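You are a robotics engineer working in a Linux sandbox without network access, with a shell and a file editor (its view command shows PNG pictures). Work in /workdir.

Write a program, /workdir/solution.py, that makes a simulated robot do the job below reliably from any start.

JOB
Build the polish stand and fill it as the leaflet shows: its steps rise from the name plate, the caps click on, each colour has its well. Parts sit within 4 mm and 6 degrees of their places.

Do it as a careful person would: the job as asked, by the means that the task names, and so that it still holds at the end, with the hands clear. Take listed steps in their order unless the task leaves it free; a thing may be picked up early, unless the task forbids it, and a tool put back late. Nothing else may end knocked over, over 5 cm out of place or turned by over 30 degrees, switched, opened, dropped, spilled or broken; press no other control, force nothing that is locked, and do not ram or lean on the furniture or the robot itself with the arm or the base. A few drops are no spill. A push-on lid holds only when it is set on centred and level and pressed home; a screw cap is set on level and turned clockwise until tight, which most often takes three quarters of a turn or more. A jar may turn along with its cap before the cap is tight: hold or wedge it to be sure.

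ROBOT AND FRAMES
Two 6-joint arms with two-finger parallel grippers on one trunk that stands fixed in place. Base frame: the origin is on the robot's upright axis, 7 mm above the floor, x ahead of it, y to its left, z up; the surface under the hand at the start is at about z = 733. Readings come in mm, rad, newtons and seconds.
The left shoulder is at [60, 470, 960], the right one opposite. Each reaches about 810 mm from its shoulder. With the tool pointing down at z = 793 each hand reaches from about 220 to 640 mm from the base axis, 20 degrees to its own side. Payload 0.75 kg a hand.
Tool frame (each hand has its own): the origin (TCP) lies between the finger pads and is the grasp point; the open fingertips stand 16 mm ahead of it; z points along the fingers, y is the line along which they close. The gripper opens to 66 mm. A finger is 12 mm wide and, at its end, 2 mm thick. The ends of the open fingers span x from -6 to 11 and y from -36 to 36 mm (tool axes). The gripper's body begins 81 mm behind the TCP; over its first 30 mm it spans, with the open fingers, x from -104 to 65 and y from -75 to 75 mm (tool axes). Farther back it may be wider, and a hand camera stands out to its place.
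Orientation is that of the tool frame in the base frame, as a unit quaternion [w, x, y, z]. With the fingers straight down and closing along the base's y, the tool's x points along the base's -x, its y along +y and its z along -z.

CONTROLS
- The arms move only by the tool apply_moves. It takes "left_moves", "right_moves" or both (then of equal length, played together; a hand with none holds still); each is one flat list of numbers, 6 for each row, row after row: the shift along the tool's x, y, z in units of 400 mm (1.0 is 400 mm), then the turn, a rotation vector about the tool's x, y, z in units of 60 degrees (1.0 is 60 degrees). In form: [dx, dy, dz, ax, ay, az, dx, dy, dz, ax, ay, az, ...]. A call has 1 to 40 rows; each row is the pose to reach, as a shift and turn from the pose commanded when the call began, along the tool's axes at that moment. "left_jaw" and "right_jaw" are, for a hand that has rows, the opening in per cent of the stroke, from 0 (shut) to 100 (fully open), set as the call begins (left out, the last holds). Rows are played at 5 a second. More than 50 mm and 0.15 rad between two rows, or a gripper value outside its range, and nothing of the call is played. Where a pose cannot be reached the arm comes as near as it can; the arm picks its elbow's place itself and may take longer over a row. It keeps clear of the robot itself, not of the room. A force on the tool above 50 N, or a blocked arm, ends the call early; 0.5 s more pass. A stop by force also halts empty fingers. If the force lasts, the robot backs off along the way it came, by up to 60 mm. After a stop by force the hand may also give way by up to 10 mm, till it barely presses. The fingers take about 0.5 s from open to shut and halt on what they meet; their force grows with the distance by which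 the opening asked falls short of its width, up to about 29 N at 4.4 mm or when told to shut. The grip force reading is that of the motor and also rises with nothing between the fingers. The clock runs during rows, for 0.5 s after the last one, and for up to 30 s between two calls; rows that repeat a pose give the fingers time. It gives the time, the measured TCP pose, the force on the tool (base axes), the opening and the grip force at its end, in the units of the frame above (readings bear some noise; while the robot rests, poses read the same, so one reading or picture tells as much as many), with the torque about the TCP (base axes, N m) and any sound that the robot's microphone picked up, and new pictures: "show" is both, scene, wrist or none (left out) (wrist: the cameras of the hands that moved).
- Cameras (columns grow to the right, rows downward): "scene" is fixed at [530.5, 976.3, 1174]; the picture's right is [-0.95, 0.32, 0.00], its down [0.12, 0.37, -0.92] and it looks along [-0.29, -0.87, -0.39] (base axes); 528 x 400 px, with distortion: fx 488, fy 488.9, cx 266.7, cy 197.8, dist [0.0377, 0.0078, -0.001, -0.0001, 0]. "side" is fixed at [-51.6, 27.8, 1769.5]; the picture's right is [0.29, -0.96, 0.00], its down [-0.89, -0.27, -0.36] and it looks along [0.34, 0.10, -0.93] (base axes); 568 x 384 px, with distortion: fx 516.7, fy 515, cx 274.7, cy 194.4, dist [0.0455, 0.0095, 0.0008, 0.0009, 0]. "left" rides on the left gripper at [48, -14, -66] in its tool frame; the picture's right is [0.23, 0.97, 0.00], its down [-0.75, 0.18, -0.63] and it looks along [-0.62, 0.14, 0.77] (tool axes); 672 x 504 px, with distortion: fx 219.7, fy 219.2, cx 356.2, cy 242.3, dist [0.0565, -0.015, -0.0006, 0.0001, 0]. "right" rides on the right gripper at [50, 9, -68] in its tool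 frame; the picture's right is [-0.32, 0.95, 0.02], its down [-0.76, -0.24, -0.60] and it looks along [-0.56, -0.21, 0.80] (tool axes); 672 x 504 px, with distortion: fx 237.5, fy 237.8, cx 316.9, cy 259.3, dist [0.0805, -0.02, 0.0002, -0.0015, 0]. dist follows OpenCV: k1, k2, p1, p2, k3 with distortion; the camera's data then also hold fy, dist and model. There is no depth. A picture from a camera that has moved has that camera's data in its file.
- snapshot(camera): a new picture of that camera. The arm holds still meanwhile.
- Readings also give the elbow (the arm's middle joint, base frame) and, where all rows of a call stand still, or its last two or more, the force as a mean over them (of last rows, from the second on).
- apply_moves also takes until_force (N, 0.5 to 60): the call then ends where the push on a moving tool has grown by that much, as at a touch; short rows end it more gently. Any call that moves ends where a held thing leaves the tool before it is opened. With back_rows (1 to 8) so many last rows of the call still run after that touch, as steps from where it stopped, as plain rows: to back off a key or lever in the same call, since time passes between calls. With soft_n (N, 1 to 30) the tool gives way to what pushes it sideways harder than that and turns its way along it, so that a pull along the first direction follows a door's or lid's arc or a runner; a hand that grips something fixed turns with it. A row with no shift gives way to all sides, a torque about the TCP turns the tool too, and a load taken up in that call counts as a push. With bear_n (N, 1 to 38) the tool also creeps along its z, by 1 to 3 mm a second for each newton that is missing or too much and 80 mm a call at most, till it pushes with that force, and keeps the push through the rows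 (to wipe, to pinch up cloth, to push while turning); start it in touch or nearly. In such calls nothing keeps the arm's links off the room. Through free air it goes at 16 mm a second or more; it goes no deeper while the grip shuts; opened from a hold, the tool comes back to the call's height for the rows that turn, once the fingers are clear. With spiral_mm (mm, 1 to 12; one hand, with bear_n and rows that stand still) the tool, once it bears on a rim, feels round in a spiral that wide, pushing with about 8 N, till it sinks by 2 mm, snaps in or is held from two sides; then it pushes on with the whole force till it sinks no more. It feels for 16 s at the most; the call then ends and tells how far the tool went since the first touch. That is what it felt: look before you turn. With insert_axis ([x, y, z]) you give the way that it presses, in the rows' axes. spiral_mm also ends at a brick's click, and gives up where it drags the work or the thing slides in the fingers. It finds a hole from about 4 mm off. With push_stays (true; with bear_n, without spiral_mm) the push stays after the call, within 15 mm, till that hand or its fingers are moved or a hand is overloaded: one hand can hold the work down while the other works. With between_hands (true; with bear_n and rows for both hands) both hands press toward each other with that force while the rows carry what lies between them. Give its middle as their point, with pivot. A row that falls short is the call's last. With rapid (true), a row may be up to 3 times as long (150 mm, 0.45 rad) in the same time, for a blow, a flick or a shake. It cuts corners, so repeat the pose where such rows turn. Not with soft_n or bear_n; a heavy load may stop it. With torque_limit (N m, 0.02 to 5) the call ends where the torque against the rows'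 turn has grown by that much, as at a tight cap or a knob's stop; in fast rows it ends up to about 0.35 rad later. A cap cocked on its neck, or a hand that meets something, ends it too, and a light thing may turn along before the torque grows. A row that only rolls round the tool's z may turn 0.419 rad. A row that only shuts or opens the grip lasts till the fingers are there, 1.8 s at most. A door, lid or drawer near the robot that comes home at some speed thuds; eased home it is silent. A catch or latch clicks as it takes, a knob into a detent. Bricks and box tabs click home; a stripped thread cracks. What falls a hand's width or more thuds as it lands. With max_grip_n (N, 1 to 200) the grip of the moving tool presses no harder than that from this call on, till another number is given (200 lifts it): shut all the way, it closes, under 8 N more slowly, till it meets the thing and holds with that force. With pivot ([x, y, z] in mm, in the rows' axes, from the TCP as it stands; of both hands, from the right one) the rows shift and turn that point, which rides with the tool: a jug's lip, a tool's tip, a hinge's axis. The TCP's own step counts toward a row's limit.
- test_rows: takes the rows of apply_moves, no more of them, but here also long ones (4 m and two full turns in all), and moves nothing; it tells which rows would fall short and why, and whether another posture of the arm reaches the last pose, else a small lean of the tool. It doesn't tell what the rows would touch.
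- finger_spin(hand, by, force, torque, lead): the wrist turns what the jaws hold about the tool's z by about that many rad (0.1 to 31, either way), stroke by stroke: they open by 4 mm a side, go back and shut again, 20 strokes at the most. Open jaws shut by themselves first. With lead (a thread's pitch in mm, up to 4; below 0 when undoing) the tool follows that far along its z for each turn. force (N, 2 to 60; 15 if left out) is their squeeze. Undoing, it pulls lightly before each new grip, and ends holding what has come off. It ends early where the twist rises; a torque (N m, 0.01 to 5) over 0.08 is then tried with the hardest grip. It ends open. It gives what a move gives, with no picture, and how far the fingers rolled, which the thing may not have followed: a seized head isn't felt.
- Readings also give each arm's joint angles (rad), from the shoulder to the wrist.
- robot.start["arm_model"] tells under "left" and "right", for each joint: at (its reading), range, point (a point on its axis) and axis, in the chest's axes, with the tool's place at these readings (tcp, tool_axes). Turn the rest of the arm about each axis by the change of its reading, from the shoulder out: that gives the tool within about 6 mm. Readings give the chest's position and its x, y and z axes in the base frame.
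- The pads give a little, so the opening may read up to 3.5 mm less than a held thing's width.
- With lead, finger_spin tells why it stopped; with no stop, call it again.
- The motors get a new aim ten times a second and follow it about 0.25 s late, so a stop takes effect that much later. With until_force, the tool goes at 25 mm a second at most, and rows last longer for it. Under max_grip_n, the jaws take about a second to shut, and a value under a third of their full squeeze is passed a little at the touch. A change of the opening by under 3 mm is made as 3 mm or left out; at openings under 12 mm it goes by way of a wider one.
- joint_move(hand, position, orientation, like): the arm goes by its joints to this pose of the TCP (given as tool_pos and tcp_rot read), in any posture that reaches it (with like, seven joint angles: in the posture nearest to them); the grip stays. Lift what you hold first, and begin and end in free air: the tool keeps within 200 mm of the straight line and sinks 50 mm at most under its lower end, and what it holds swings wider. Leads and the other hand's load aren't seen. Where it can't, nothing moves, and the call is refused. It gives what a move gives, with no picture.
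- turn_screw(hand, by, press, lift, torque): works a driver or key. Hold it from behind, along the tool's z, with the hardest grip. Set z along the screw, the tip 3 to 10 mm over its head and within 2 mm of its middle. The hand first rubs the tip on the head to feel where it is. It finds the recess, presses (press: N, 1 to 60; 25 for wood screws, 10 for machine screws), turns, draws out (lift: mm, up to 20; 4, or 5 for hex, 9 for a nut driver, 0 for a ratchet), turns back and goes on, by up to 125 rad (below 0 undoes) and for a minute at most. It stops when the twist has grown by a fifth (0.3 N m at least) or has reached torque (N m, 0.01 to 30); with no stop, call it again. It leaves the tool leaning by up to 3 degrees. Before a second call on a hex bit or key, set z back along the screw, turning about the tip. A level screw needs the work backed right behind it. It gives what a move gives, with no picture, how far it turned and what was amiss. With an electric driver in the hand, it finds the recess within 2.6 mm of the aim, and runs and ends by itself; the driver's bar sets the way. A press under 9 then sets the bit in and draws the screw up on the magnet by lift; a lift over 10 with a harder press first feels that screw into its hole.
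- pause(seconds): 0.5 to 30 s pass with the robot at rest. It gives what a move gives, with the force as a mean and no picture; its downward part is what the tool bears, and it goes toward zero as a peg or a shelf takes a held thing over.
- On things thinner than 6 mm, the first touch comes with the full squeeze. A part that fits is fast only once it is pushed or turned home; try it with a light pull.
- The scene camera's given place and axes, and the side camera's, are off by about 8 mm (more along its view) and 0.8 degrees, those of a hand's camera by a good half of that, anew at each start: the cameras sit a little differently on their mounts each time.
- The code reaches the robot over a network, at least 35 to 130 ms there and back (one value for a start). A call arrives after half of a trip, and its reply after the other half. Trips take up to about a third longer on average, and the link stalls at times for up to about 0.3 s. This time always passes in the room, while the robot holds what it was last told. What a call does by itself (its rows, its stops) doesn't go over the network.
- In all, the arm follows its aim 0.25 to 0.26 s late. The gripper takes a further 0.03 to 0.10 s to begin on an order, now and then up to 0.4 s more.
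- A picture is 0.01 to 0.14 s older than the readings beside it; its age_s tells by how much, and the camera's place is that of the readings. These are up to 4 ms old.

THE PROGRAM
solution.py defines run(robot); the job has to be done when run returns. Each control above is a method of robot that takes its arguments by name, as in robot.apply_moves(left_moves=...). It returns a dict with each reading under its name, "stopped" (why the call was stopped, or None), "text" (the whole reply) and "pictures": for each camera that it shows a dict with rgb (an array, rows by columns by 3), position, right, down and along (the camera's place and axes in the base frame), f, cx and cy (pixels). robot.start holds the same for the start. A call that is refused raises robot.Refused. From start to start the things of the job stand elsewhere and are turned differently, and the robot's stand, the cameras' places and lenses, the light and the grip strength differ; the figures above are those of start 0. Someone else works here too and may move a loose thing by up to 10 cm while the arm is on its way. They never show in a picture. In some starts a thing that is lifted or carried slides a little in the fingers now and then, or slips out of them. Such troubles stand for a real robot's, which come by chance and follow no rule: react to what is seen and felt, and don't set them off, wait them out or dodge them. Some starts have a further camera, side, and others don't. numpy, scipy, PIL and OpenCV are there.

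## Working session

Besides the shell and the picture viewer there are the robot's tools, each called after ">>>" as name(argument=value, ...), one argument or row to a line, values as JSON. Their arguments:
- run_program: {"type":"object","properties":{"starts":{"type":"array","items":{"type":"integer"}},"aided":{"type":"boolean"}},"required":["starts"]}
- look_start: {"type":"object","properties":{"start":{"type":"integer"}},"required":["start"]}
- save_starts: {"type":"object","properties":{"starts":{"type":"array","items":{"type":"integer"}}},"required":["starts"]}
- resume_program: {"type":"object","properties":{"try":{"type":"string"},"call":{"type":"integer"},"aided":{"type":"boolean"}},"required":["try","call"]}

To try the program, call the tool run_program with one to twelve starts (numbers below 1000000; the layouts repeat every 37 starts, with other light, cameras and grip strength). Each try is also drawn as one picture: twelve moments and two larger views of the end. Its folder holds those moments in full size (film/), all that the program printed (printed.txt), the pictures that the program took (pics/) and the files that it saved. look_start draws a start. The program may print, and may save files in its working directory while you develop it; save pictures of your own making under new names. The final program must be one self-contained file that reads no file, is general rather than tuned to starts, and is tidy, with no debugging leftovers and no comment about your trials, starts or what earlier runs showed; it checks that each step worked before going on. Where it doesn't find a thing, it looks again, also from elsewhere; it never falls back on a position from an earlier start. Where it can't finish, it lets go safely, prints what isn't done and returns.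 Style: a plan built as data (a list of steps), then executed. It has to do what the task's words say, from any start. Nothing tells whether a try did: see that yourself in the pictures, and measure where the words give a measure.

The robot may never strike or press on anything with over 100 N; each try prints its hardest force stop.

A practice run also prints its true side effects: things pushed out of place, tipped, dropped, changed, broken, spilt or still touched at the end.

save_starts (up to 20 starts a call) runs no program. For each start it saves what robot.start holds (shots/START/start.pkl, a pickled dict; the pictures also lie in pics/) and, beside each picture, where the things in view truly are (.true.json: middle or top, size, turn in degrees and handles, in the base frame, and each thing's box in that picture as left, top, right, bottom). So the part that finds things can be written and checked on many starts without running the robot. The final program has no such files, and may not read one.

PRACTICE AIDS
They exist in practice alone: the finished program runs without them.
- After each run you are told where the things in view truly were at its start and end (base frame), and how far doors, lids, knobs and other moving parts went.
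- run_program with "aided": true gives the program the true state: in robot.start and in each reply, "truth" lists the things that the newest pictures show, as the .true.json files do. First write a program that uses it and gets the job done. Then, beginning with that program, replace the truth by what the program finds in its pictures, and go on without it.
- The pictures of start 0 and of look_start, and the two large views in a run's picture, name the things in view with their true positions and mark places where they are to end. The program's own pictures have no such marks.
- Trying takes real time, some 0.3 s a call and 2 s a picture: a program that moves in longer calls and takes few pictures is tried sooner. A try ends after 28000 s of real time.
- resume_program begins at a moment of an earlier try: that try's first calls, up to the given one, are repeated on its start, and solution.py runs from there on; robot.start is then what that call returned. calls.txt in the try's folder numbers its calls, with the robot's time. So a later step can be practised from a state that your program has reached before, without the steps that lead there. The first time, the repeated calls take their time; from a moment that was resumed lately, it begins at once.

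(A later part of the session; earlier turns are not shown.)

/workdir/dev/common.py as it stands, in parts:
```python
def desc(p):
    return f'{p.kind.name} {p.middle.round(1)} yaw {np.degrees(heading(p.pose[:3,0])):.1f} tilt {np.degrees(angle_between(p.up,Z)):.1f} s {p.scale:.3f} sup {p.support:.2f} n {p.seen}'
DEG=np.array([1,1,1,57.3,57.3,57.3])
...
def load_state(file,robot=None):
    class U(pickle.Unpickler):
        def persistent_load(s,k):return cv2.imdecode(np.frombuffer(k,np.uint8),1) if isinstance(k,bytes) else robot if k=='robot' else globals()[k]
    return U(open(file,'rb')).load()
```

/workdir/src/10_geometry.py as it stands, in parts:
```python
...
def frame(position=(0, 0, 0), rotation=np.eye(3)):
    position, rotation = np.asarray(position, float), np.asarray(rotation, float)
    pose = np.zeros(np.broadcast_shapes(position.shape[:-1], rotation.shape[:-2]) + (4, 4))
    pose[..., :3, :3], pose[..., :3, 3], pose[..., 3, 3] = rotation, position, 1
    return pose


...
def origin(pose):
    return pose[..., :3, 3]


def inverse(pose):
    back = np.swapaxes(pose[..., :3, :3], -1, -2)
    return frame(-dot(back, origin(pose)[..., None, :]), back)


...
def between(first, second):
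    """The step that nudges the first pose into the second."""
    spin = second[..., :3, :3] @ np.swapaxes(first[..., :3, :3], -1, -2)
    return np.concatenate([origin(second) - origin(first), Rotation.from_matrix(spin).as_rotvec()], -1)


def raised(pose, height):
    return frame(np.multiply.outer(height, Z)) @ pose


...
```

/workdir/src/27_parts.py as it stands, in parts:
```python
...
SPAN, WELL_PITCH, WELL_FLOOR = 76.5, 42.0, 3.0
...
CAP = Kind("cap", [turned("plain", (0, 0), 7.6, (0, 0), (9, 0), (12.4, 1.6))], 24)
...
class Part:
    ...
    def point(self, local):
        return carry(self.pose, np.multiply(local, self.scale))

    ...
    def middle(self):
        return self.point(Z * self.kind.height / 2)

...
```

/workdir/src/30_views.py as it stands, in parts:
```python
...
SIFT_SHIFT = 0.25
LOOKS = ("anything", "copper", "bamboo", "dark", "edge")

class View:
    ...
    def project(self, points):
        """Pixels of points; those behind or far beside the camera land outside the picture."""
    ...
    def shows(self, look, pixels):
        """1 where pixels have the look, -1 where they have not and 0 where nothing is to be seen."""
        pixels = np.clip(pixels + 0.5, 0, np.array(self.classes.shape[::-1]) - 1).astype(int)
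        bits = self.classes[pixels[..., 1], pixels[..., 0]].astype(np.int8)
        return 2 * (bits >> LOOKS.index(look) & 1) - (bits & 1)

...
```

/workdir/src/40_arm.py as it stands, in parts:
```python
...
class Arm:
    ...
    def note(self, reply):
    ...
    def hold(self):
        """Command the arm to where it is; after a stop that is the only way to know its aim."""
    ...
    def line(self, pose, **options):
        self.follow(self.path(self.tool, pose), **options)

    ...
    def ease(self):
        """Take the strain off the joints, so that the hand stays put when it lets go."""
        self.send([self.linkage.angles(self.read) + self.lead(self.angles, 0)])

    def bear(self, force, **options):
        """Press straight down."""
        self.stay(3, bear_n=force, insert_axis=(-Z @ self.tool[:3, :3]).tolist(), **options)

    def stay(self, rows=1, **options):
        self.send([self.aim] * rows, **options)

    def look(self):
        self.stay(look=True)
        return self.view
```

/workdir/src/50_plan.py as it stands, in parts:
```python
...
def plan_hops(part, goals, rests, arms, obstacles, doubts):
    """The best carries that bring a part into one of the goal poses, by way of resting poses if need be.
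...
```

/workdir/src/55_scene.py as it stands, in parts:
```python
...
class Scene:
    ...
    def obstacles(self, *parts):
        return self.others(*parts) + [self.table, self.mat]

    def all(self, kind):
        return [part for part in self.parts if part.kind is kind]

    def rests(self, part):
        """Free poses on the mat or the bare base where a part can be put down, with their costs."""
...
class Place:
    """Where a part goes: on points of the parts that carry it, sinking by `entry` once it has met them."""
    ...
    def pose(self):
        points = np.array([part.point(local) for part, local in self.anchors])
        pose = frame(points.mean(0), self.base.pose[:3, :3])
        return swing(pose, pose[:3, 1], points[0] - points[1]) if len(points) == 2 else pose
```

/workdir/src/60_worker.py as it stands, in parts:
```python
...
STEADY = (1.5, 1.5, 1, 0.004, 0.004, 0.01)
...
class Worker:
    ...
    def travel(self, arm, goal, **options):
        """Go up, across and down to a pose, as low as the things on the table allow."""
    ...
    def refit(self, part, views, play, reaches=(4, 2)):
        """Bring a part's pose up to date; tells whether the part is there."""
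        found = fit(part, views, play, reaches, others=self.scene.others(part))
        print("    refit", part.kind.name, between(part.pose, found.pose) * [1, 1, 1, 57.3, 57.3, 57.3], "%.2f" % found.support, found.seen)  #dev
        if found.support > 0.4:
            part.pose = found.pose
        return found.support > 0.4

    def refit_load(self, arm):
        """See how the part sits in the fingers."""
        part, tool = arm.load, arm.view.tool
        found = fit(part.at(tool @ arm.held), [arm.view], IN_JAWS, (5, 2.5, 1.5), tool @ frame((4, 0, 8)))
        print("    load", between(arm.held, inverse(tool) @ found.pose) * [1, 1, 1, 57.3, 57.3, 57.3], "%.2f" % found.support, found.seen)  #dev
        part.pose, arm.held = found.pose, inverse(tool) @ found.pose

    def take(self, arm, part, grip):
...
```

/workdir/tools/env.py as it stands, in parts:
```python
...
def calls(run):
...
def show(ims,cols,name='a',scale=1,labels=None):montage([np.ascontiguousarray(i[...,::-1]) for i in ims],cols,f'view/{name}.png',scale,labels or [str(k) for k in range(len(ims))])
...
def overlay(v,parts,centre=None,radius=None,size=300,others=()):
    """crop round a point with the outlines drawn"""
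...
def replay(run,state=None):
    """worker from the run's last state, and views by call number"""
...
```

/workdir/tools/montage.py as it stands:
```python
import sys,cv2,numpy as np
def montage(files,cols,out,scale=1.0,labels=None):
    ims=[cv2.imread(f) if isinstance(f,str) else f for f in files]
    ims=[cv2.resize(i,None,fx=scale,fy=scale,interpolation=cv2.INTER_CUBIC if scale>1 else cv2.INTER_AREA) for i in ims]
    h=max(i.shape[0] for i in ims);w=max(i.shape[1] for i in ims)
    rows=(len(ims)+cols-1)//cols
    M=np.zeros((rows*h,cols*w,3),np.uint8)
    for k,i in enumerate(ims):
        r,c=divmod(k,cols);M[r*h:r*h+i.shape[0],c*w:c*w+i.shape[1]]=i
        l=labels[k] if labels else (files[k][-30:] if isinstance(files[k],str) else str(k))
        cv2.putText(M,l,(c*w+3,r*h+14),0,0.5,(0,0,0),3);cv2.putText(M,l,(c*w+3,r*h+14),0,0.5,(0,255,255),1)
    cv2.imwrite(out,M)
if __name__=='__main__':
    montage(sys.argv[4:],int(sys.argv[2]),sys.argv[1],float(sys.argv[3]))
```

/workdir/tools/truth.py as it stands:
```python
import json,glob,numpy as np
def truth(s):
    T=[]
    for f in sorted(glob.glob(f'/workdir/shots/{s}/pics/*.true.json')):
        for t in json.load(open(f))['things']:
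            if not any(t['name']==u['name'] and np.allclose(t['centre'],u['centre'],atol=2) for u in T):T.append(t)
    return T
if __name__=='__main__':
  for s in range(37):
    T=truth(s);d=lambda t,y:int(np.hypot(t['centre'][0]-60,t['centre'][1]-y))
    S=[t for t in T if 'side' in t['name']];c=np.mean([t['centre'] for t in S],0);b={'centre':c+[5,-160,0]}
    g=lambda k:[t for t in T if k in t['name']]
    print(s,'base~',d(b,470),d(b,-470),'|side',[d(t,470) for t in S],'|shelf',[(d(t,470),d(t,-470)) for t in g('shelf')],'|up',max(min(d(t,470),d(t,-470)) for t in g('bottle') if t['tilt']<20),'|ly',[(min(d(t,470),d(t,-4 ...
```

```bash
cd /workdir && tail -n 40 runs/013_start6/out.txt | cut -c1-200; echo ------; tail -n +26 runs/013_start0/out.txt | cut -c1-200; ls runs/013_start3 runs/013_start3/pics | head -100
```

```text
    closed 40.3 [ 1.13 -0.44  0.03 -0.12 -0.2  -0.25]
    load [-0.05  0.51 -0.13  0.05 -0.   -0.12] 0.89 237
    refit side [ 0.5  -0.35  0.13  0.01  0.04 -0.1 ] 0.70 5
    refit side [-0.23  0.28 -0.89 -0.14  0.1  -0.53] 0.72 67
    load [ 0.22 -0.15  0.25  0.04 -0.   -0.04] 0.89 237
    refit side [ 0.56 -0.1  -0.22  0.01  0.01 -0.11] 0.94 4
    refit side [ 0.2  -0.46  0.05 -0.05  0.06  0.31] 0.71 48
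   94 above off [ 0.36 -0.17 22.3   0.03 -0.19 -0.39] F [ 1.6 -1.5  4.9] open 40.3 []
   95 in off [ 1.23 -2.62 17.62 -0.53 -0.58 -0.26] F [ 2.8 -2.6  9.2] open 40.3 []
   97 spiral off [-2.41 -2.53 10.13 -1.59 -0.94  1.43] F [ 4.3 -3.2  1.3] open 40.3 ['the left tool went since the first touch: [-4.0, 0.6, -7.6]', 'stopped in row 3 (left hand): it sank and bears aga
   98 down off [ 0.6  -4.    8.97 -0.93 -0.45  0.14] F [-12.6   8.9   8.1] open 40.3 []
   100 open off [ 1.09 -3.81  8.98 -1.01 -0.37  0.13] F [ 5.3 -3.6  0.9] open 54.5 []
    refit shelf [-0.11  0.06  0.65 -0.7   0.01  0.63] 0.83 424
101 HOP shelf left [ 0.  25.   6.5] [ 0.    0.26 -0.97] [466.   159.95 830.35] True
    refit shelf [ 0.7   0.   -0.33  0.13  0.09 -0.11] 0.93 190
    refit shelf [-0.07  0.   -0.2  -0.01  0.16 -0.  ] 0.92 388
    closed 40.6 [-0.57  0.72 -1.17  0.11  0.12  0.06]
Traceback (most recent call last):
  File "solution.py", line 1498, in run
    try:_run(Recorder(robot))
        ~~~~^^^^^^^^^^^^^^^^^
  File "solution.py", line 1456, in run
    L=S.all(SHELF);w.shelves=[move(w,L,Place(b,[(s,((k-1)*STEP,0,TREADS[k])) for s in w.sides],PEG)) for k in range(3)]
                              ~~~~^^^^^^^^^^^^^^^^^^^^^^^^^^^^^^^^^^^^^^^^^^^^^^^^^^^^^^^^^^^^^^^^^^
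  File "solution.py", line 1434, in move
    p.pose=h.start;w.take(a,p,h.grip)
                   ~~~~~~^^^^^^^^^^^^
  File "solution.py", line 1415, in take
    arm.line(raised(arm.tool, 30), pace=8)
    ~~~~~~~~^^^^^^^^^^^^^^^^^^^^^^^^^^^^^^
  File "solution.py", line 1069, in line
    self.follow(self.path(self.tool, pose), **options)
    ~~~~~~~~~~~^^^^^^^^^^^^^^^^^^^^^^^^^^^^^^^^^^^^^^^
  File "solution.py", line 1062, in follow
    self.send(aims + aims[-1:], **options)
    ~~~~~~~~~^^^^^^^^^^^^^^^^^^^^^^^^^^^^^
  File "solution.py", line 1047, in send
    raise Trouble(f"the {self.name} arm was stopped: {reply['stopped']}")
<run_path>.Trouble: the left arm was stopped: stopped in row 6 (left hand): the held thing left the tool; the commanded pose is now the measured one
cpu 20 mem 224
------
44 HOP side left [ 8.  0. 48.] [ 0.  0. -1.] [353.39  81.5  744.76] True
    refit side [ 0.41  0.56 -0.53  0.09 -0.22  0.05] 0.78 134
    refit side [-0.79 -0.03  0.42 -0.17  0.22  0.2 ] 0.74 290
    closed 6.7 [ 0.75 -1.24 -0.4  -0.23 -0.15 -0.11]
    load [-1.26  0.15 -0.45 -0.6  -0.85 -0.2 ] 0.81 80
    refit base [-0.25  0.03 -0.74  0.16  0.02 -0.05] 0.79 99
    load [-0.92  0.02 -0.69 -0.23 -0.59  0.76] 0.87 82
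    refit base [-0.06 -0.48  0.34  0.11  0.05 -0.07] 0.89 67
   52 above off [ 1.01  0.73 13.67 -0.17 -0.19 -0.12] F [-4.7  8.   2.9] open 6.7 []
   53 in off [ 4.1  -2.69 12.17 -0.74 -0.65 -0.15] F [-8.6 11.3 11.5] open 6.7 []
   55 spiral off [-7.76 -0.04  1.92 -1.11  1.67 -0.18] F [-2.7  3.3 -1.2] open 6.7 ['the left tool went since the first touch: [-9.5, 3.2, -10.4]', 'stopped in row 3 (left hand): it sank and bears aga
   56 down off [ 1.95 -4.91  5.44 -1.25 -0.77  0.71] F [-7.5  9.1  4.1] open 6.7 []
   58 open off [ 2.74 -5.54  7.05 -1.36 -1.    0.71] F [ 4.5 -6.1 -7.1] open 19.8 []
    refit side [ 1.42 -2.79  2.05 -0.8   1.23 -1.16] 0.44 231
59 HOP side left [ 8.  0. 48.] [ 0.  0. -1.] [352.37 234.52 745.01] True
    refit side [-0.3   0.32  0.01  0.16 -0.05 -0.27] 0.73 126
    refit side [-0.52  0.07 -0.15  0.12  0.3   0.09] 0.73 284
    closed 6.7 [ 0.95 -0.31  0.54 -0.11 -0.27  0.42]
    load [ 0.07 -0.75 -0.29  0.42  1.31  0.03] 0.75 87
    refit base [ 1.46 -3.97 -1.44  0.08 -0.02  1.27] 0.51 61
    load [-0.1  -0.37 -0.41  0.32 -0.03  0.38] 0.80 86
    refit base [ 0.86 -0.24  1.38  0.09  0.01  0.15] 0.54 50
   68 above off [ 1.59 -0.96 14.13 -0.15 -0.3   0.02] F [-5.9  2.7  2.5] open 6.7 []
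   69 in off [ 3.22 -1.61 10.86 -0.39 -0.64 -0.01] F [ 1.3 -0.8 16.9] open 6.7 []
   71 spiral off [-8.83 -0.39  0.92 -0.36  1.22  0.32] F [ 5.2 -3.   4.7] open 6.7 ['the left tool went since the first touch: [-10.3, 1.4, -10.5]', 'stopped in row 3 (left hand): it sank and bears ag
   72 down off [ 2.   -3.7   1.52 -0.75 -0.84 -0.75] F [-10.4   8.3   3.8] open 6.7 []
   74 open off [ 5.93 -5.69  3.92 -1.42 -1.87 -0.67] F [ 5.2 -3.6 -5.6] open 19.8 []
    refit side [ 2.25 -3.11 -0.61 -0.45 -0.2  -0.66] 0.80 289
Traceback (most recent call last):
  File "solution.py", line 1498, in run
    try:_run(Recorder(robot))
        ~~~~^^^^^^^^^^^^^^^^^
  File "solution.py", line 1456, in run
    L=S.all(SHELF);w.shelves=[move(w,L,Place(b,[(s,((k-1)*STEP,0,TREADS[k])) for s in w.sides],PEG)) for k in range(3)]
                              ~~~~^^^^^^^^^^^^^^^^^^^^^^^^^^^^^^^^^^^^^^^^^^^^^^^^^^^^^^^^^^^^^^^^^^
  File "solution.py", line 1427, in move
    _,p,h=min(c,key=lambda x:x[0]);a=h.arm
          ~~~^^^^^^^^^^^^^^^^^^^^^
ValueError: min() iterable argument is empty
cpu 17 mem 224
runs/013_start3:
calls.pkl
calls.txt
film
film.png
lags.pkl
out.txt
pics
printed.txt
solution.py
state_110.pkl
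state_181.pkl
state_70.pkl

runs/013_start3/pics:
000_left.json
000_left.png
000_right.json
000_right.png
000_scene.json
000_scene.png
000_side.json
000_side.png
008_left.json
008_left.png
010_left.json
010_left.png
011_left.json
011_left.png
013_left.json
013_left.png
015_left.json
015_left.png
016_left.json
016_left.png
017_left.json
017_left.png
019_left.json
019_left.png
020_left.json
020_left.png
021_left.json
021_left.png
023_left.json
023_left.png
024_left.json
024_left.png
025_left.json
025_left.png
027_left.json
027_left.png
028_left.json
028_left.png
029_left.json
029_left.png
031_left.json
031_left.png
032_left.json
032_left.png
035_right.json
035_right.png
037_right.json
037_right.png
038_right.json
038_right.png
040_right.json
040_right.png
042_right.json
042_right.png
043_right.json
043_right.png
044_right.json
044_right.png
046_right.json
046_right.png
047_right.json
047_right.png
048_right.json
048_right.png
050_right.json
050_right.png
051_right.json
051_right.png
052_right.json
052_right.png
054_right.json
054_right.png
055_right.json
055_right.png
056_right.json
056_right.png
058_right.json
058_right.png
059_right.json
059_right.png
062_left.json
062_left.png
064_left.json
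064_left.png
069_left.json
```

```bash
cd /workdir && cat tools/env.py dev/common.py dev/post.py dev/pre.py tools/build.py py; cat tools/t_plan.py; cat tools/data.py
```

```text
"""from env import * : all of src in one namespace + replay helpers"""
import os;os.environ['OMP_NUM_THREADS']=os.environ['OPENBLAS_NUM_THREADS']='1'
import glob,pickle,sys,time,json
os.chdir('/workdir')
for _f in sorted(glob.glob('src/*.py')):exec(compile(open(_f).read(),_f,'exec'))
from montage import montage
from truth import truth
cv2.setNumThreads(1)
np.set_printoptions(precision=2,suppress=True,linewidth=200)
class Pic(dict):
    def __missing__(s,k):
        if k=='rgb':return cv2.imread(s['file'])[...,::-1]
        raise KeyError(k)
def calls(run):
    d=run if os.path.isdir(run) else 'runs/'+run;f=open(d+'/calls.pkl','rb');C=[]
    while 1:
        try:C.append(pickle.load(f))
        except Exception:break
    files={c:sorted(glob.glob(f'{d}/pics/*_{c}.png'),key=lambda x:int(os.path.basename(x).split('_')[0])) for c in('left','right','scene','side')}
    for _,_,r in C:
        for c in r['pictures']:r['pictures'][c]=Pic(r['pictures'][c],file=files[c].pop(0) if files[c] else None)
    return C
class Fake:
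    Refused=KeyError
    def __init__(s,C):s.start=C[0][2]
def views_of(run,upto=None):
    C=calls(run)[:upto];R=Fake(C);A=[Arm(R,n) for n in('left','right')];V=[]
    for i,(_,kw,r) in enumerate(C):
        for a in A:
            if i and a.name in r['pictures']:a.note(r);a.view.call=i;a.view.reply=r;V.append(a.view)
    return A,V,C
def save(im,name='a'):cv2.imwrite(f'view/{name}.png',im[...,::-1])
def show(ims,cols,name='a',scale=1,labels=None):montage([np.ascontiguousarray(i[...,::-1]) for i in ims],cols,f'view/{name}.png',scale,labels or [str(k) for k in range(len(ims))])
def plane_view(v,pose,u,w,res):
    """picture of the plane z=0 of pose; columns along x from u[0], rows along y from w[0]"""
    g=grid(np.arange(w[0],w[1],res*np.sign(w[1]-w[0])),np.arange(u[0],u[1],res*np.sign(u[1]-u[0])));P=np.concatenate([g[...,::-1],g[...,:1]*0],-1)
    uv=v.project(P@pose[:3,:3].T+origin(pose)).astype(np.float32)
    return cv2.remap(v.rgb,uv,None,cv2.INTER_CUBIC)
def ruled(v,pose,u,w,res,step=10,gamma=1):
    im=(255*(plane_view(v,pose,u,w,res)/255.)**gamma).astype(np.uint8);o=im.copy()
    for k,r in enumerate((u,w)):
        for t in np.arange(np.ceil(min(r)/step)*step,max(r),step):
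            p=int(round(abs(t-r[0])/res));cv2.line(o,(p,0)[::1-2*k],(p,3000)[::1-2*k],(0,255,255) if t else (255,0,0))
    im=cv2.addWeighted(im,.75,o,.25,0)
    for k,r in enumerate((u,w)):
        for t in np.arange(np.ceil(min(r)/step)*step,max(r),step):
            p=int(round(abs(t-r[0])/res))
            if step/res>34 or round(t/step)%2==0:cv2.putText(im,'%g'%t,(p-10,im.shape[0]-4) if k==0 else (2,p+4),0,.38,(0,0,255) if im.mean()>130 else (255,255,0))
    return im
def axes(p,u,w):return frame(p,np.array([u,w,np.cross(u,w)],float).T)
def overlay(v,parts,centre=None,radius=None,size=300,others=()):
    """crop round a point with the outlines drawn"""
    parts=parts if isinstance(parts,(list,tuple)) else [parts]
    if centre is False:c=np.array([336,252]);r=336
    else:
        centre=parts[0].middle if centre is None else np.array(centre,float);radius=radius or parts[0].kind.extent*1.15+4
        c=v.project(centre);r=np.clip(radius*v.focal[0]/max(20,(centre-v.eye)@v.pose[:3,2]),8,336)
    k=size/2/r;M=np.array([[-k,0,size/2+k*c[0]],[0,-k,size/2+k*c[1]]]);im=cv2.warpAffine(v.rgb,M,(size,size),flags=cv2.INTER_CUBIC)
    for n,p in enumerate(parts):
        for q in v.project(p.point(outline(p,v,others)[0]))@M[:,:2].T+M[:,2]:cv2.circle(im,(q*8).astype(int),8,[(0,255,0),(255,0,0),(0,120,255)][n%3 if len(parts)<4 else 0],-1,cv2.LINE_AA,3)
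    return im
exec(open('dev/common.py').read())
def aims(run):
    """per call: (n, arm name, aim angles, measured angles, rows, options)"""
    C=calls(run);A={n:Arm(Fake(C),n) for n in('left','right')};P={};out=[]
    for i,(f,kw,r) in enumerate(C):
        if f=='joint_move':n=kw['hand'];P[n]=frame(kw['position'],Rotation.from_quat(np.roll(kw['orientation'],-1)).as_matrix());m=[]
        elif f=='apply_moves':
            n='left' if 'left_moves' in kw else 'right';m=np.reshape(kw[n+'_moves'],(-1,6))*np.repeat([400,np.pi/3],3);P[n]=P[n]@nudge(np.eye(4),m[-1])
        else:continue
        a=A[n];a.note(dict(r,pictures={}));out.append((i,n,a.linkage.angles(P[n]),a.linkage.angles(a.read),len(m),r))
    return out
def replay(run,state=None):
    """worker from the run's last state, and views by call number"""
    state=state or sorted(glob.glob(f'runs/{run}/state_*.pkl'),key=os.path.getmtime)[-1]
    w=load_state(state);C=calls(run);V={}
    for i,(_,kw,r) in enumerate(C):
        for a in w.arms:
            if i and a.name in r['pictures']:V[i]=(a,r)
    class L(dict):
        def __getitem__(s,i):a,r=dict.__getitem__(s,i);a.note(r);return a.view
    return w,L(V),C
def desc(p):
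    return f'{p.kind.name} {p.middle.round(1)} yaw {np.degrees(heading(p.pose[:3,0])):.1f} tilt {np.degrees(angle_between(p.up,Z)):.1f} s {p.scale:.3f} sup {p.support:.2f} n {p.seen}'
DEG=np.array([1,1,1,57.3,57.3,57.3])
def dump_state(obj,file):
    G=globals();names={id(v):k for k,v in G.items() if isinstance(v,Kind) or(isinstance(v,type) and v.__module__==Kind.__module__ and k[0].isupper())}
    class P(pickle.Pickler):
        def persistent_id(s,o):
            if type(o).__name__ in('Recorder','Fake'):return 'robot'
            if isinstance(o,np.ndarray) and o.dtype==np.uint8 and o.ndim==3 and o.shape[2]==3:return cv2.imencode('.png',o)[1].tobytes()
            return names.get(id(o))
    with open(file,'wb') as f:P(f).dump(obj)
def load_state(file,robot=None):
    class U(pickle.Unpickler):
        def persistent_load(s,k):return cv2.imdecode(np.frombuffer(k,np.uint8),1) if isinstance(k,bytes) else robot if k=='robot' else globals()[k]
    return U(open(file,'rb')).load()
cv2.setNumThreads(1)
np.set_printoptions(precision=2,suppress=True,linewidth=200)
class Recorder:
    def __init__(s,robot):
        s.robot=robot;s.start=robot.start;s.Refused=robot.Refused;s.file=open('calls.pkl','wb');s.n=0;s.dump('start',{},robot.start)
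    def dump(s,name,kw,r):
        r=dict(r);r['pictures']={c:{k:v for k,v in p.items() if k!='rgb'} for c,p in r.get('pictures',{}).items()}
        pickle.dump((name,kw,r),s.file);s.file.flush()
    def __getattr__(s,name):
        if name.startswith('__'):raise AttributeError(name)
        def call(**kw):
            try:r=getattr(s.robot,name)(**kw)
            except s.Refused as e:print('REFUSED',name,e);raise
            s.n+=1;s.dump(name,kw,r);s.last=r;return r
        return call
_run=run
def run(robot):
    out=sys.stdout;sys.stdout=open('out.txt','w',buffering=1)
    try:_run(Recorder(robot))
    except Exception:traceback.print_exc(file=sys.stdout);print('CRASH',traceback.format_exc()[-300:],file=out)
    finally:
        import resource;pickle.dump(LAGS,open('lags.pkl','wb'))
        print('cpu %.0f mem %d'%(time.process_time(),resource.getrusage(0).ru_maxrss/1024));sys.stdout=out
import os
os.environ['OMP_NUM_THREADS']=os.environ['OPENBLAS_NUM_THREADS']='1'
import pickle,sys,time,traceback
LAGS=[]
import sys,glob,re,os
os.chdir('/workdir')
def source(final=False):
    parts=[open(f).read().strip('\n') for f in sorted(glob.glob('src/*.py'))]
    text='\n\n\n'.join(parts)+'\n'
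    if final:text=''.join(l for l in text.splitlines(True) if not l.rstrip().endswith('#dev'))
    return text
if __name__=='__main__':
    if sys.argv[1:]==['final']:text=source(True)
    else:text=open('dev/pre.py').read()+source()+''.join('\n\n'+open(f).read() for f in sys.argv[1:])+'\n\n'+open('dev/common.py').read()+open('dev/post.py').read()
    compile(text,'solution.py','exec');open('solution.py','w').write(text);print(len(text.splitlines()),'lines')
#!/bin/sh
cd /workdir; [ -z "$KEEP" ] && rm -f view/a.png; PYTHONPATH=/workdir/tools:$PYTHONPATH exec python "$@"
from data import *
def scene_of(s):
    F=found(s);S=Scene(F['base'][0],F['leaflet'][0]);S.fixtures+=F['basin'];S.parts=F['shelf']+F['side']+F['bottle']+F['cap'];return S
def hd(h):return f"{h.arm.name[0]} g{h.grip.point.round().astype(int)} w{h.grip.width:.0f} t{np.degrees(np.arccos(-(h.start@h.grip.turned)[2,2])):.0f}>{np.degrees(np.arccos(-(h.end@h.grip.turned)[2,2])):.0f}"
if __name__=='__main__':
  for s in [int(x) for x in sys.argv[1:]] or STARTS:
    A,V,C=load(s);S=scene_of(s);b=S.base;T0=time.time();n=0
    def do(name,cands,loc):
        global n
        t=time.time();best=None
        for p in cands:
            R=S.rests(p);G=[(b.pose@frame(np.multiply(loc,b.scale)),0)] if loc else [r for r in R if r[0][2,2]>.9]
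            H=plan_hops(p,G,R,A,S.obstacles(p),lambda a,t:0)
            if H and(best is None or cheapest_route.total<best[0]):best=(cheapest_route.total,p,H)
            if best and best[0]<1.5:break
        if best is None:print(s,name,'NO PLAN',desc(cands[0]));return cands[0]
        c,p,H=best;n+=len(H)
        if c>1.8:print(s,name,'%.1f %.1fs'%(c,time.time()-t),' | '.join(map(hd,H)))
        p.pose=H[-1].end;return p
    L=S.all(SIDE)
    for y in(-SPAN,SPAN):L.remove(do('side',L,(0,y,SEAT)))
    L=S.all(SHELF)
    for k in range(3):L.remove(do(f'shelf{k}',L,((k-1)*STEP,0,SEAT+TREADS[k])))
    L=S.all(CAP)
    for y in(-SPAN,SPAN):
        for k in range(3):L.remove(do(f'cap{k}{y:+.0f}',L,((k-1)*STEP,y,SEAT+TREADS[k]+13)))
    L=S.all(BOTTLE);U=[p for p in L if p.up[2]<.9]
    while U:U.remove(do('standup',U,None))
    for k in(2,1,0):
        for y in(1,0,-1):L.remove(do(f'bottle{k}{y}',L[:1],((k-1)*STEP,y*WELL_PITCH,SEAT+TREADS[k]+3)))
    print(s,'hops',n,'%.0fs'%(time.time()-T0))
from env import *
STARTS=[1,2,5,8,12,17,19,23,24,27,29,30]
def load(s,redo=False):
    run=s if isinstance(s,str) else f'011_start{s}';A,V,C=views_of(run);V=V[:36];f=f'runs/{run}/cal.pkl'
    if redo or not os.path.exists(f):
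        t=time.time();K=Calibration(A)
        for v in V:K.add(v)
        print(s,K.solve([.08,.04,.02,.01,.005,.003,.002,.002,.002]),len(K.pairs),'%.1fs'%(time.time()-t),np.std([v.extra for v in V],0)*[1,1,1,57,57,57],[int(v.focal[0]) for v in V[::18]])
        pickle.dump(([a.errors for a in A],[v.extra for v in V],K.pairs,K.spots,len(K.views)),open(f,'wb'))
    E,Xs=pickle.load(open(f,'rb'))[:2]
    for a,e in zip(A,E):a.errors=e
    for v,x in zip(V,Xs):v.extra=x;v.locate()
    for a in A:a.white=white_of([v for v in V if v.arm is a])
    return A,V,C
def calib(s,A,V):
    K=Calibration(A);K.views=V;K.pairs,K.spots=pickle.load(open(f'runs/011_start{s}/cal.pkl','rb'))[2:4];return K
def found(s):
    F=pickle.load(open(f'runs/011_start{s}/found.pkl','rb'));K={k.name:k for k in(BASE,SIDE,SHELF,CAP,BOTTLE,LEAFLET,BASIN)};out={}
    for n in F:
        out[n]=[]
        for d in F[n]:p=Part(K[n],None);p.__dict__.update(d,kind=K[n]);out[n].append(p)
    return out
def mosaic(V,z,res=2,x=(800,170),y=(800,-520)):
    g=grid(np.arange(*x,-res),np.arange(*y,-res),[z])[:,:,0];S=[]
    for v in V:
        uv=v.project(g).astype(np.float32);im=cv2.remap(v.rgb,uv,None,1).astype(np.float32);d=unit(v.eye-g)
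        im[(cv2.remap(v.clear(4),uv,None,0)==0)|(d[...,2]<.55)]=1e3;S.append(im)
    S=np.sort(S,0);n=(S<999).sum(0,keepdims=True);return (np.take_along_axis(S,n//2,0)[0]%1000).astype(np.uint8)
if __name__=='__main__':
    ims=[]
    for s in STARTS:
        A,V,C=load(s);z=min(t['foot_top_z'][0] for t in truth(s) if 'side' in t['name']);ims.append(mosaic(V,z+8))
    show(ims,3,labels=[str(s) for s in STARTS])
```

```bash
cd /workdir && ./py - <<'E'
from env import *
w,V,C=replay('013_start3')
print(sorted(V.keys()))
ims=[];lab=[]
caps=sorted(w.scene.all(CAP),key=lambda c:-c.middle[2])[:2]
for c in caps:print(desc(c))
for c in caps:
  for i in sorted(V.keys()):
    if i>=118:
        v=V[i]
        if v.shows('anything',v.project(c.middle))>0 and norm(v.eye-c.middle)<200:
            ims.append(overlay(v,[],c.middle,28,260));lab.append(str(i))
show(ims[:20],5,labels=lab)
for i in range(119,131):print(i,[l for l in C[i][2]['text'].splitlines() if not l.startswith(('left','right','chest'))],[k for k in C[i][2] if not k.startswith(('left','right'))])
E
```

```text
[7, 8, 9, 10, 11, 12, 13, 14, 15, 16, 17, 18, 19, 20, 21, 22, 23, 24, 26, 27, 28, 29, 30, 31, 32, 33, 34, 35, 36, 37, 38, 39, 40, 41, 42, 43, 45, 46, 50, 51, 56, 57, 58, 59, 63, 64, 69, 70, 71, 72, 76, 77, 82, 83, 84, 85, 89, 90, 95, 96, 98, 99, 103, 104, 109, 110, 112, 113, 117, 118, 123, 130, 131, 133, 134, 138, 139, 144, 151, 152, 155, 156, 161, 162, 167, 168, 169, 170, 174, 175, 180, 181]
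cap [465.8 118.1 862.8] yaw 1.7 tilt 0.4 s 1.004 sup 0.68 n 116
cap [378.7 113.7 807.7] yaw 1.9 tilt 1.6 s 1.004 sup 0.64 n 129
119 ['time_s: 289.7'] ['stopped', 'text', 'time_s', 'chest position', 'chest axes', 'pictures']
120 ['time_s: 290.9'] ['stopped', 'text', 'time_s', 'chest position', 'chest axes', 'pictures']
121 ['time_s: 292.1'] ['stopped', 'text', 'time_s', 'chest position', 'chest axes', 'pictures']
122 ['time_s: 293.3'] ['stopped', 'text', 'time_s', 'chest position', 'chest axes', 'pictures']
123 ['time_s: 294.1'] ['stopped', 'text', 'time_s', 'chest position', 'chest axes', 'pictures']
124 ['time_s: 295.4'] ['stopped', 'text', 'time_s', 'chest position', 'chest axes', 'pictures']
125 ['time_s: 297.0'] ['stopped', 'text', 'time_s', 'chest position', 'chest axes', 'pictures']
126 ['time_s: 298.8'] ['stopped', 'text', 'time_s', 'chest position', 'chest axes', 'pictures']
127 ['time_s: 300.8'] ['stopped', 'text', 'time_s', 'chest position', 'chest axes', 'pictures']
128 ['time_s: 317.6', 'the left tool went since the first touch: [0.6, -2.7, 0.1]'] ['stopped', 'text', 'time_s', 'the left tool went since the first touch', 'chest position', 'chest axes', 'pictures']
129 ['time_s: 318.3'] ['stopped', 'text', 'time_s', 'chest position', 'chest axes', 'pictures']
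130 ['time_s: 319.3'] ['stopped', 'text', 'time_s', 'chest position', 'chest axes', 'pictures']
```

View /workdir/view/a.png

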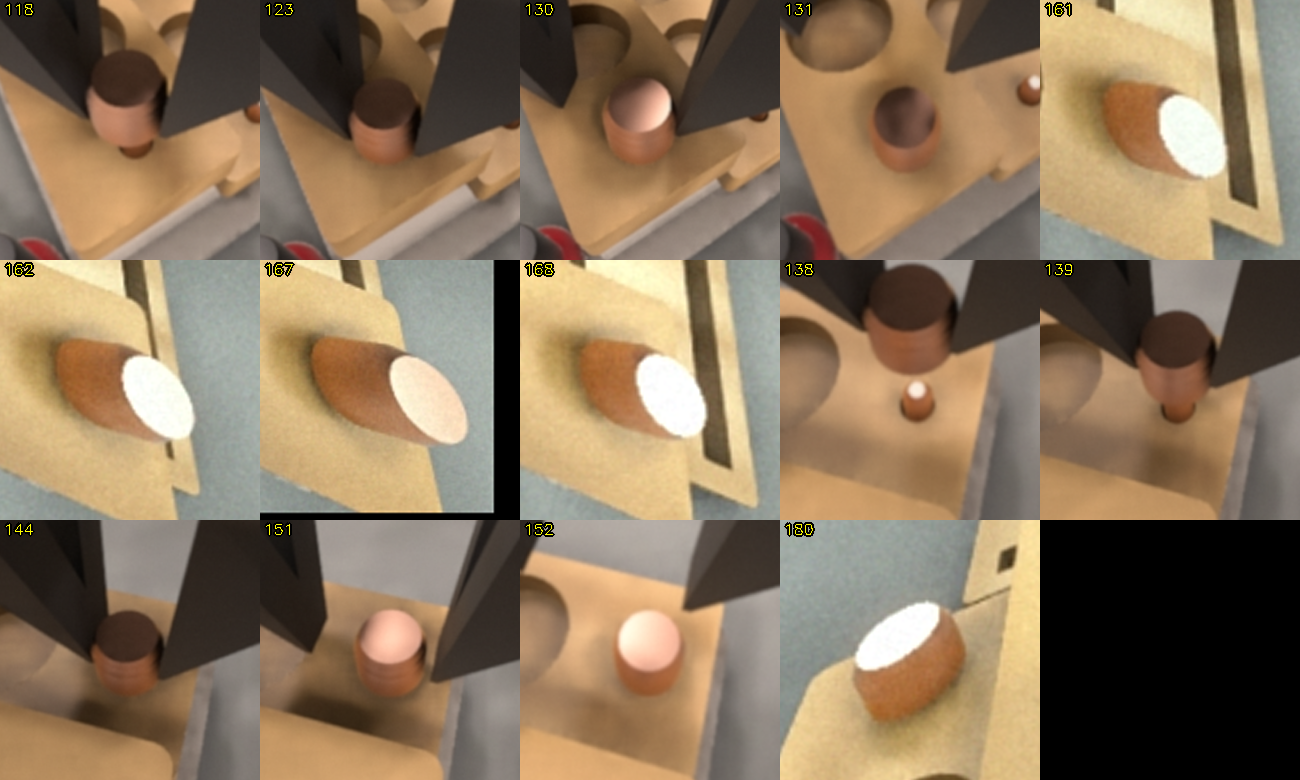

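```bash
cd /workdir && ./py - <<'E'
from env import *
import re
for run in sorted(glob.glob('runs/01[0-9]_*')):
    try:C=calls(run)
    except Exception as e:continue
    for i,(f,kw,r) in enumerate(C):
        if re.search('sound|click|thud|heard|micro',r['text']):print(run,i,[l for l in r['text'].splitlines() if re.search('sound|click|thud|heard|micro',l)])
C=calls('013_start3');print(C[127][2]['text'])
E
cat runs/013_start3/printed.txt | head -80; sed -n 115,132p runs/013_start3/calls.txt | cut -c1-250
```

```text
time_s: 300.8
left_tool_pos: [462.8, 108.1, 877.3]
left_tcp_rot: [0.02, 0.934, 0.355, -0.009]
left_force: [1.1, -2.4, 18.4]
left_torque: [0.44, 0.16, -0.04]
left_opening: 14.1
left_gripper_force: 33.2
left_joint angles: [0.719, 0.724, 0.0, 1.077, 0.035, 1.312, -1.705]
left_elbow: [243.1, 310.0, 1145.1]
right_tool_pos: [328.9, -468.5, 1060.8]
right_tcp_rot: [0.003, 0.032, 0.999, 0.009]
right_force: [9.2, 1.0, 2.6]
right_torque: [0.03, -0.04, -0.03]
right_opening: 54.0
right_gripper_force: 0.1
right_joint angles: [-0.007, -0.302, 0.0, 1.885, 0.017, 1.553, 0.058]
right_elbow: [28.0, -470.0, 1263.9]
left joints allow a turn about the tool's z of: [1.222, -4.712]
chest position: [-0.4, 0.2, 960.0]
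chest axes: [[1.0, 0.0, 0.0004], [0.0, 1.0, 0.0], [-0.0004, 0.0, 1.0]]
115 277.4 s apply_moves
116 279.1 s apply_moves
117 286.7 s apply_moves
118 288.3 s apply_moves
119 289.7 s apply_moves
120 290.9 s apply_moves
121 292.1 s apply_moves
122 293.3 s apply_moves
123 294.1 s apply_moves
124 295.4 s apply_moves
125 297.0 s apply_moves
126 298.8 s apply_moves
127 300.8 s apply_moves
128 317.6 s apply_moves
129 318.3 s apply_moves
130 319.3 s apply_moves
131 320.9 s apply_moves
132 322.3 s joint_move
```

View /workdir/runs/013_start3/film.png

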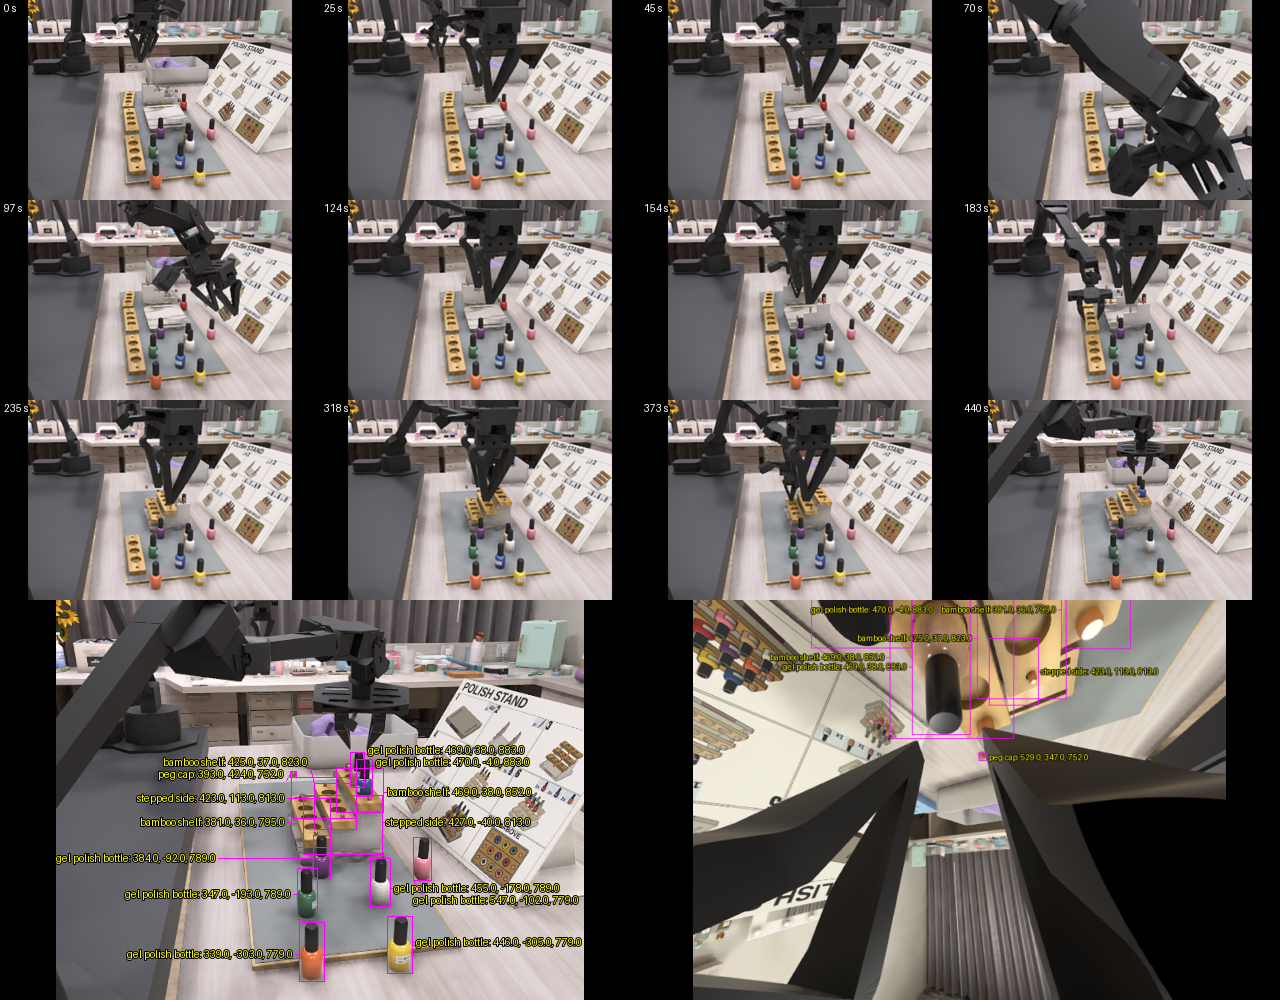

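```bash
cd /workdir
cat > exp/e_cap.py <<'E'
def say(a,tag,T=None):
    r=a.robot.last
    print(a.robot.n,tag,'tool',origin(a.tool) if T is None else between(T,a.tool)*DEG,'F',a.force,'open',a.opening,[l for l in a.text.splitlines() if not l.startswith(('left_','right_','time','chest','left joints','right joints'))])
def tr(a):
    for t in a.robot.last.get('truth',[]):
        if 'cap' in t['name'] or 'shelf' in t['name']:print('     ',{k:v for k,v in t.items() if k in('name','middle','top','size')})
def run(robot):
    w=load_state('/workdir/runs/013_start3/state_110.pkl',robot);S=w.scene;b=S.base
    for a in w.arms:a.note(robot.start)
    a,o=w.arms
    for k,xy in((2,(528,349)),(0,(392,425))):
        p=min(S.all(CAP),key=lambda c:norm(c.middle[:2]-xy));place=Place(b,[(w.shelves[k],(0,SPAN*np.sign(w.shelves[k].pose[1,1]),13))],8)
        h=plan_hops(p,[(place.pose,0)],S.rests(p),[a],S.obstacles(p),lambda a,t:0)[0]
        spin=inverse(place.pose)@h.end;over=lambda z:raised(place.pose@spin,z)@inverse(a.held)
        p.pose=h.start;w.take(a,p,h.grip)
        w.travel(a,over(33),look=True);w.refit_load(a);w.refit(w.shelves[k],[a.view],STEADY)
        a.line(over(15),pace=6,look=True);w.refit_load(a);w.refit(w.shelves[k],[a.view],STEADY)
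        a.line(over(9),pace=3);say(a,'9',over(0))
        a.line(over(3),pace=3);say(a,'3',over(0))
        a.ease();a.stay(2,opening=27,look=True);tr(a);G=a.tool;p.pose=place.pose;a.load=None
        a.line(raised(G,25),pace=8,look=True);w.refit(p,[a.view],STEADY);tr(a)
        T=frame(p.point(Z*CAP.height),G[:3,:3])@frame((-4,0,-16))
        a.stay(3,opening=0);a.line(raised(T,8),pace=5);a.line(raised(T,3),pace=3,look=True);say(a,'above',T)
        for f in(3,8,13,18,24,30,37):
            a.bear(f);say(a,'bear %d'%f,T)
        a.look();tr(a)
        a.line(raised(T,15),pace=6);a.hold();a.stay(3,opening=27,look=True);tr(a)
        a.line(G,pace=3);a.stay(3,opening=0);say(a,'shut',G);G=a.tool
        try:
            for z in(1,2,4,6):a.line(raised(G,z),pace=2,look=True);say(a,'pull %d'%z,G);tr(a)
        except Trouble as e:print(e)
        a.line(G,pace=2);a.stay(3,opening=27);a.line(raised(G,40),pace=10,look=True);tr(a)
E
python tools/build.py exp/e_cap.py
```

```text
1489 lines
```

>>> resume_program(
  try="013_start3",
  call=110,
  aided=true,
)

```text
start 3: the program ran to its end; ended at 379 s after 71 calls; force stops 0; side effects: none; picture: runs/014_start3/film.png
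truly, at the start (base frame, mm): stepped side middle [418.0, 223.0, 810.0], turned 92.0 degrees; stepped side middle [419.0, 177.0, 810.0], turned 92.0 degrees; bamboo shelf middle [298.0, 240.0, 762.0], turned 84.0 degrees; gel polish bottle middle [455.0, -178.0, 789.0], turned 124.0 degrees; gel polish bottle middle [460.0, -138.0, 789.0], turned -150.0 degrees; gel polish bottle middle [547.0, -102.0, 779.0], turned 126.0 degrees; bamboo shelf middle [295.0, 36.0, 762.0], turned 91.0 degrees; gel polish bottle middle [339.0, -303.0, 779.0], turned -111.0 degrees; gel polish bottle middle [384.0, -91.0, 789.0], turned 132.0 degrees; gel polish bottle middle [508.0, 112.0, 789.0], turned -165.0 degrees; bamboo shelf middle [296.0, -177.0, 762.0], turned 92.0 degrees; gel polish bottle middle [411.0, -247.0, 789.0], turned -41.0 degrees; gel polish bottle middle [446.0, -305.0, 779.0], turned 11.0 degrees; gel polish bottle middle [347.0, -192.0, 789.0], turned 71.0 degrees; peg cap middle [529.0, 347.0, 752.0], turned -105.0 degrees; peg cap middle [393.0, 424.0, 752.0], turned 12.0 degrees
truly, at the end (base frame, mm): stepped side middle [430.0, -49.0, 813.0], turned -92.0 degrees; stepped side middle [435.0, 104.0, 813.0], turned -92.0 degrees; bamboo shelf middle [432.0, 28.0, 823.0], turned -92.0 degrees; gel polish bottle middle [455.0, -178.0, 789.0], turned 124.0 degrees; gel polish bottle middle [460.0, -138.0, 789.0], turned -150.0 degrees; gel polish bottle middle [547.0, -102.0, 779.0], turned 126.0 degrees; bamboo shelf middle [389.0, 29.0, 795.0], turned -92.0 degrees; gel polish bottle middle [339.0, -303.0, 779.0], turned -111.0 degrees; gel polish bottle middle [384.0, -92.0, 789.0], turned 132.0 degrees; gel polish bottle middle [521.0, 110.0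, 789.0], turned -163.0 degrees; bamboo shelf middle [476.0, 27.0, 852.0], turned -92.0 degrees; gel polish bottle middle [411.0, -248.0, 789.0], turned -41.0 degrees; gel polish bottle middle [446.0, -305.0, 779.0], turned 11.0 degrees; gel polish bottle middle [347.0, -193.0, 789.0], turned 71.0 degrees; peg cap middle [479.0, 103.0, 867.0], turned 74.0 degrees; peg cap middle [376.0, 94.0, 808.0], turned 170.0 degrees
```

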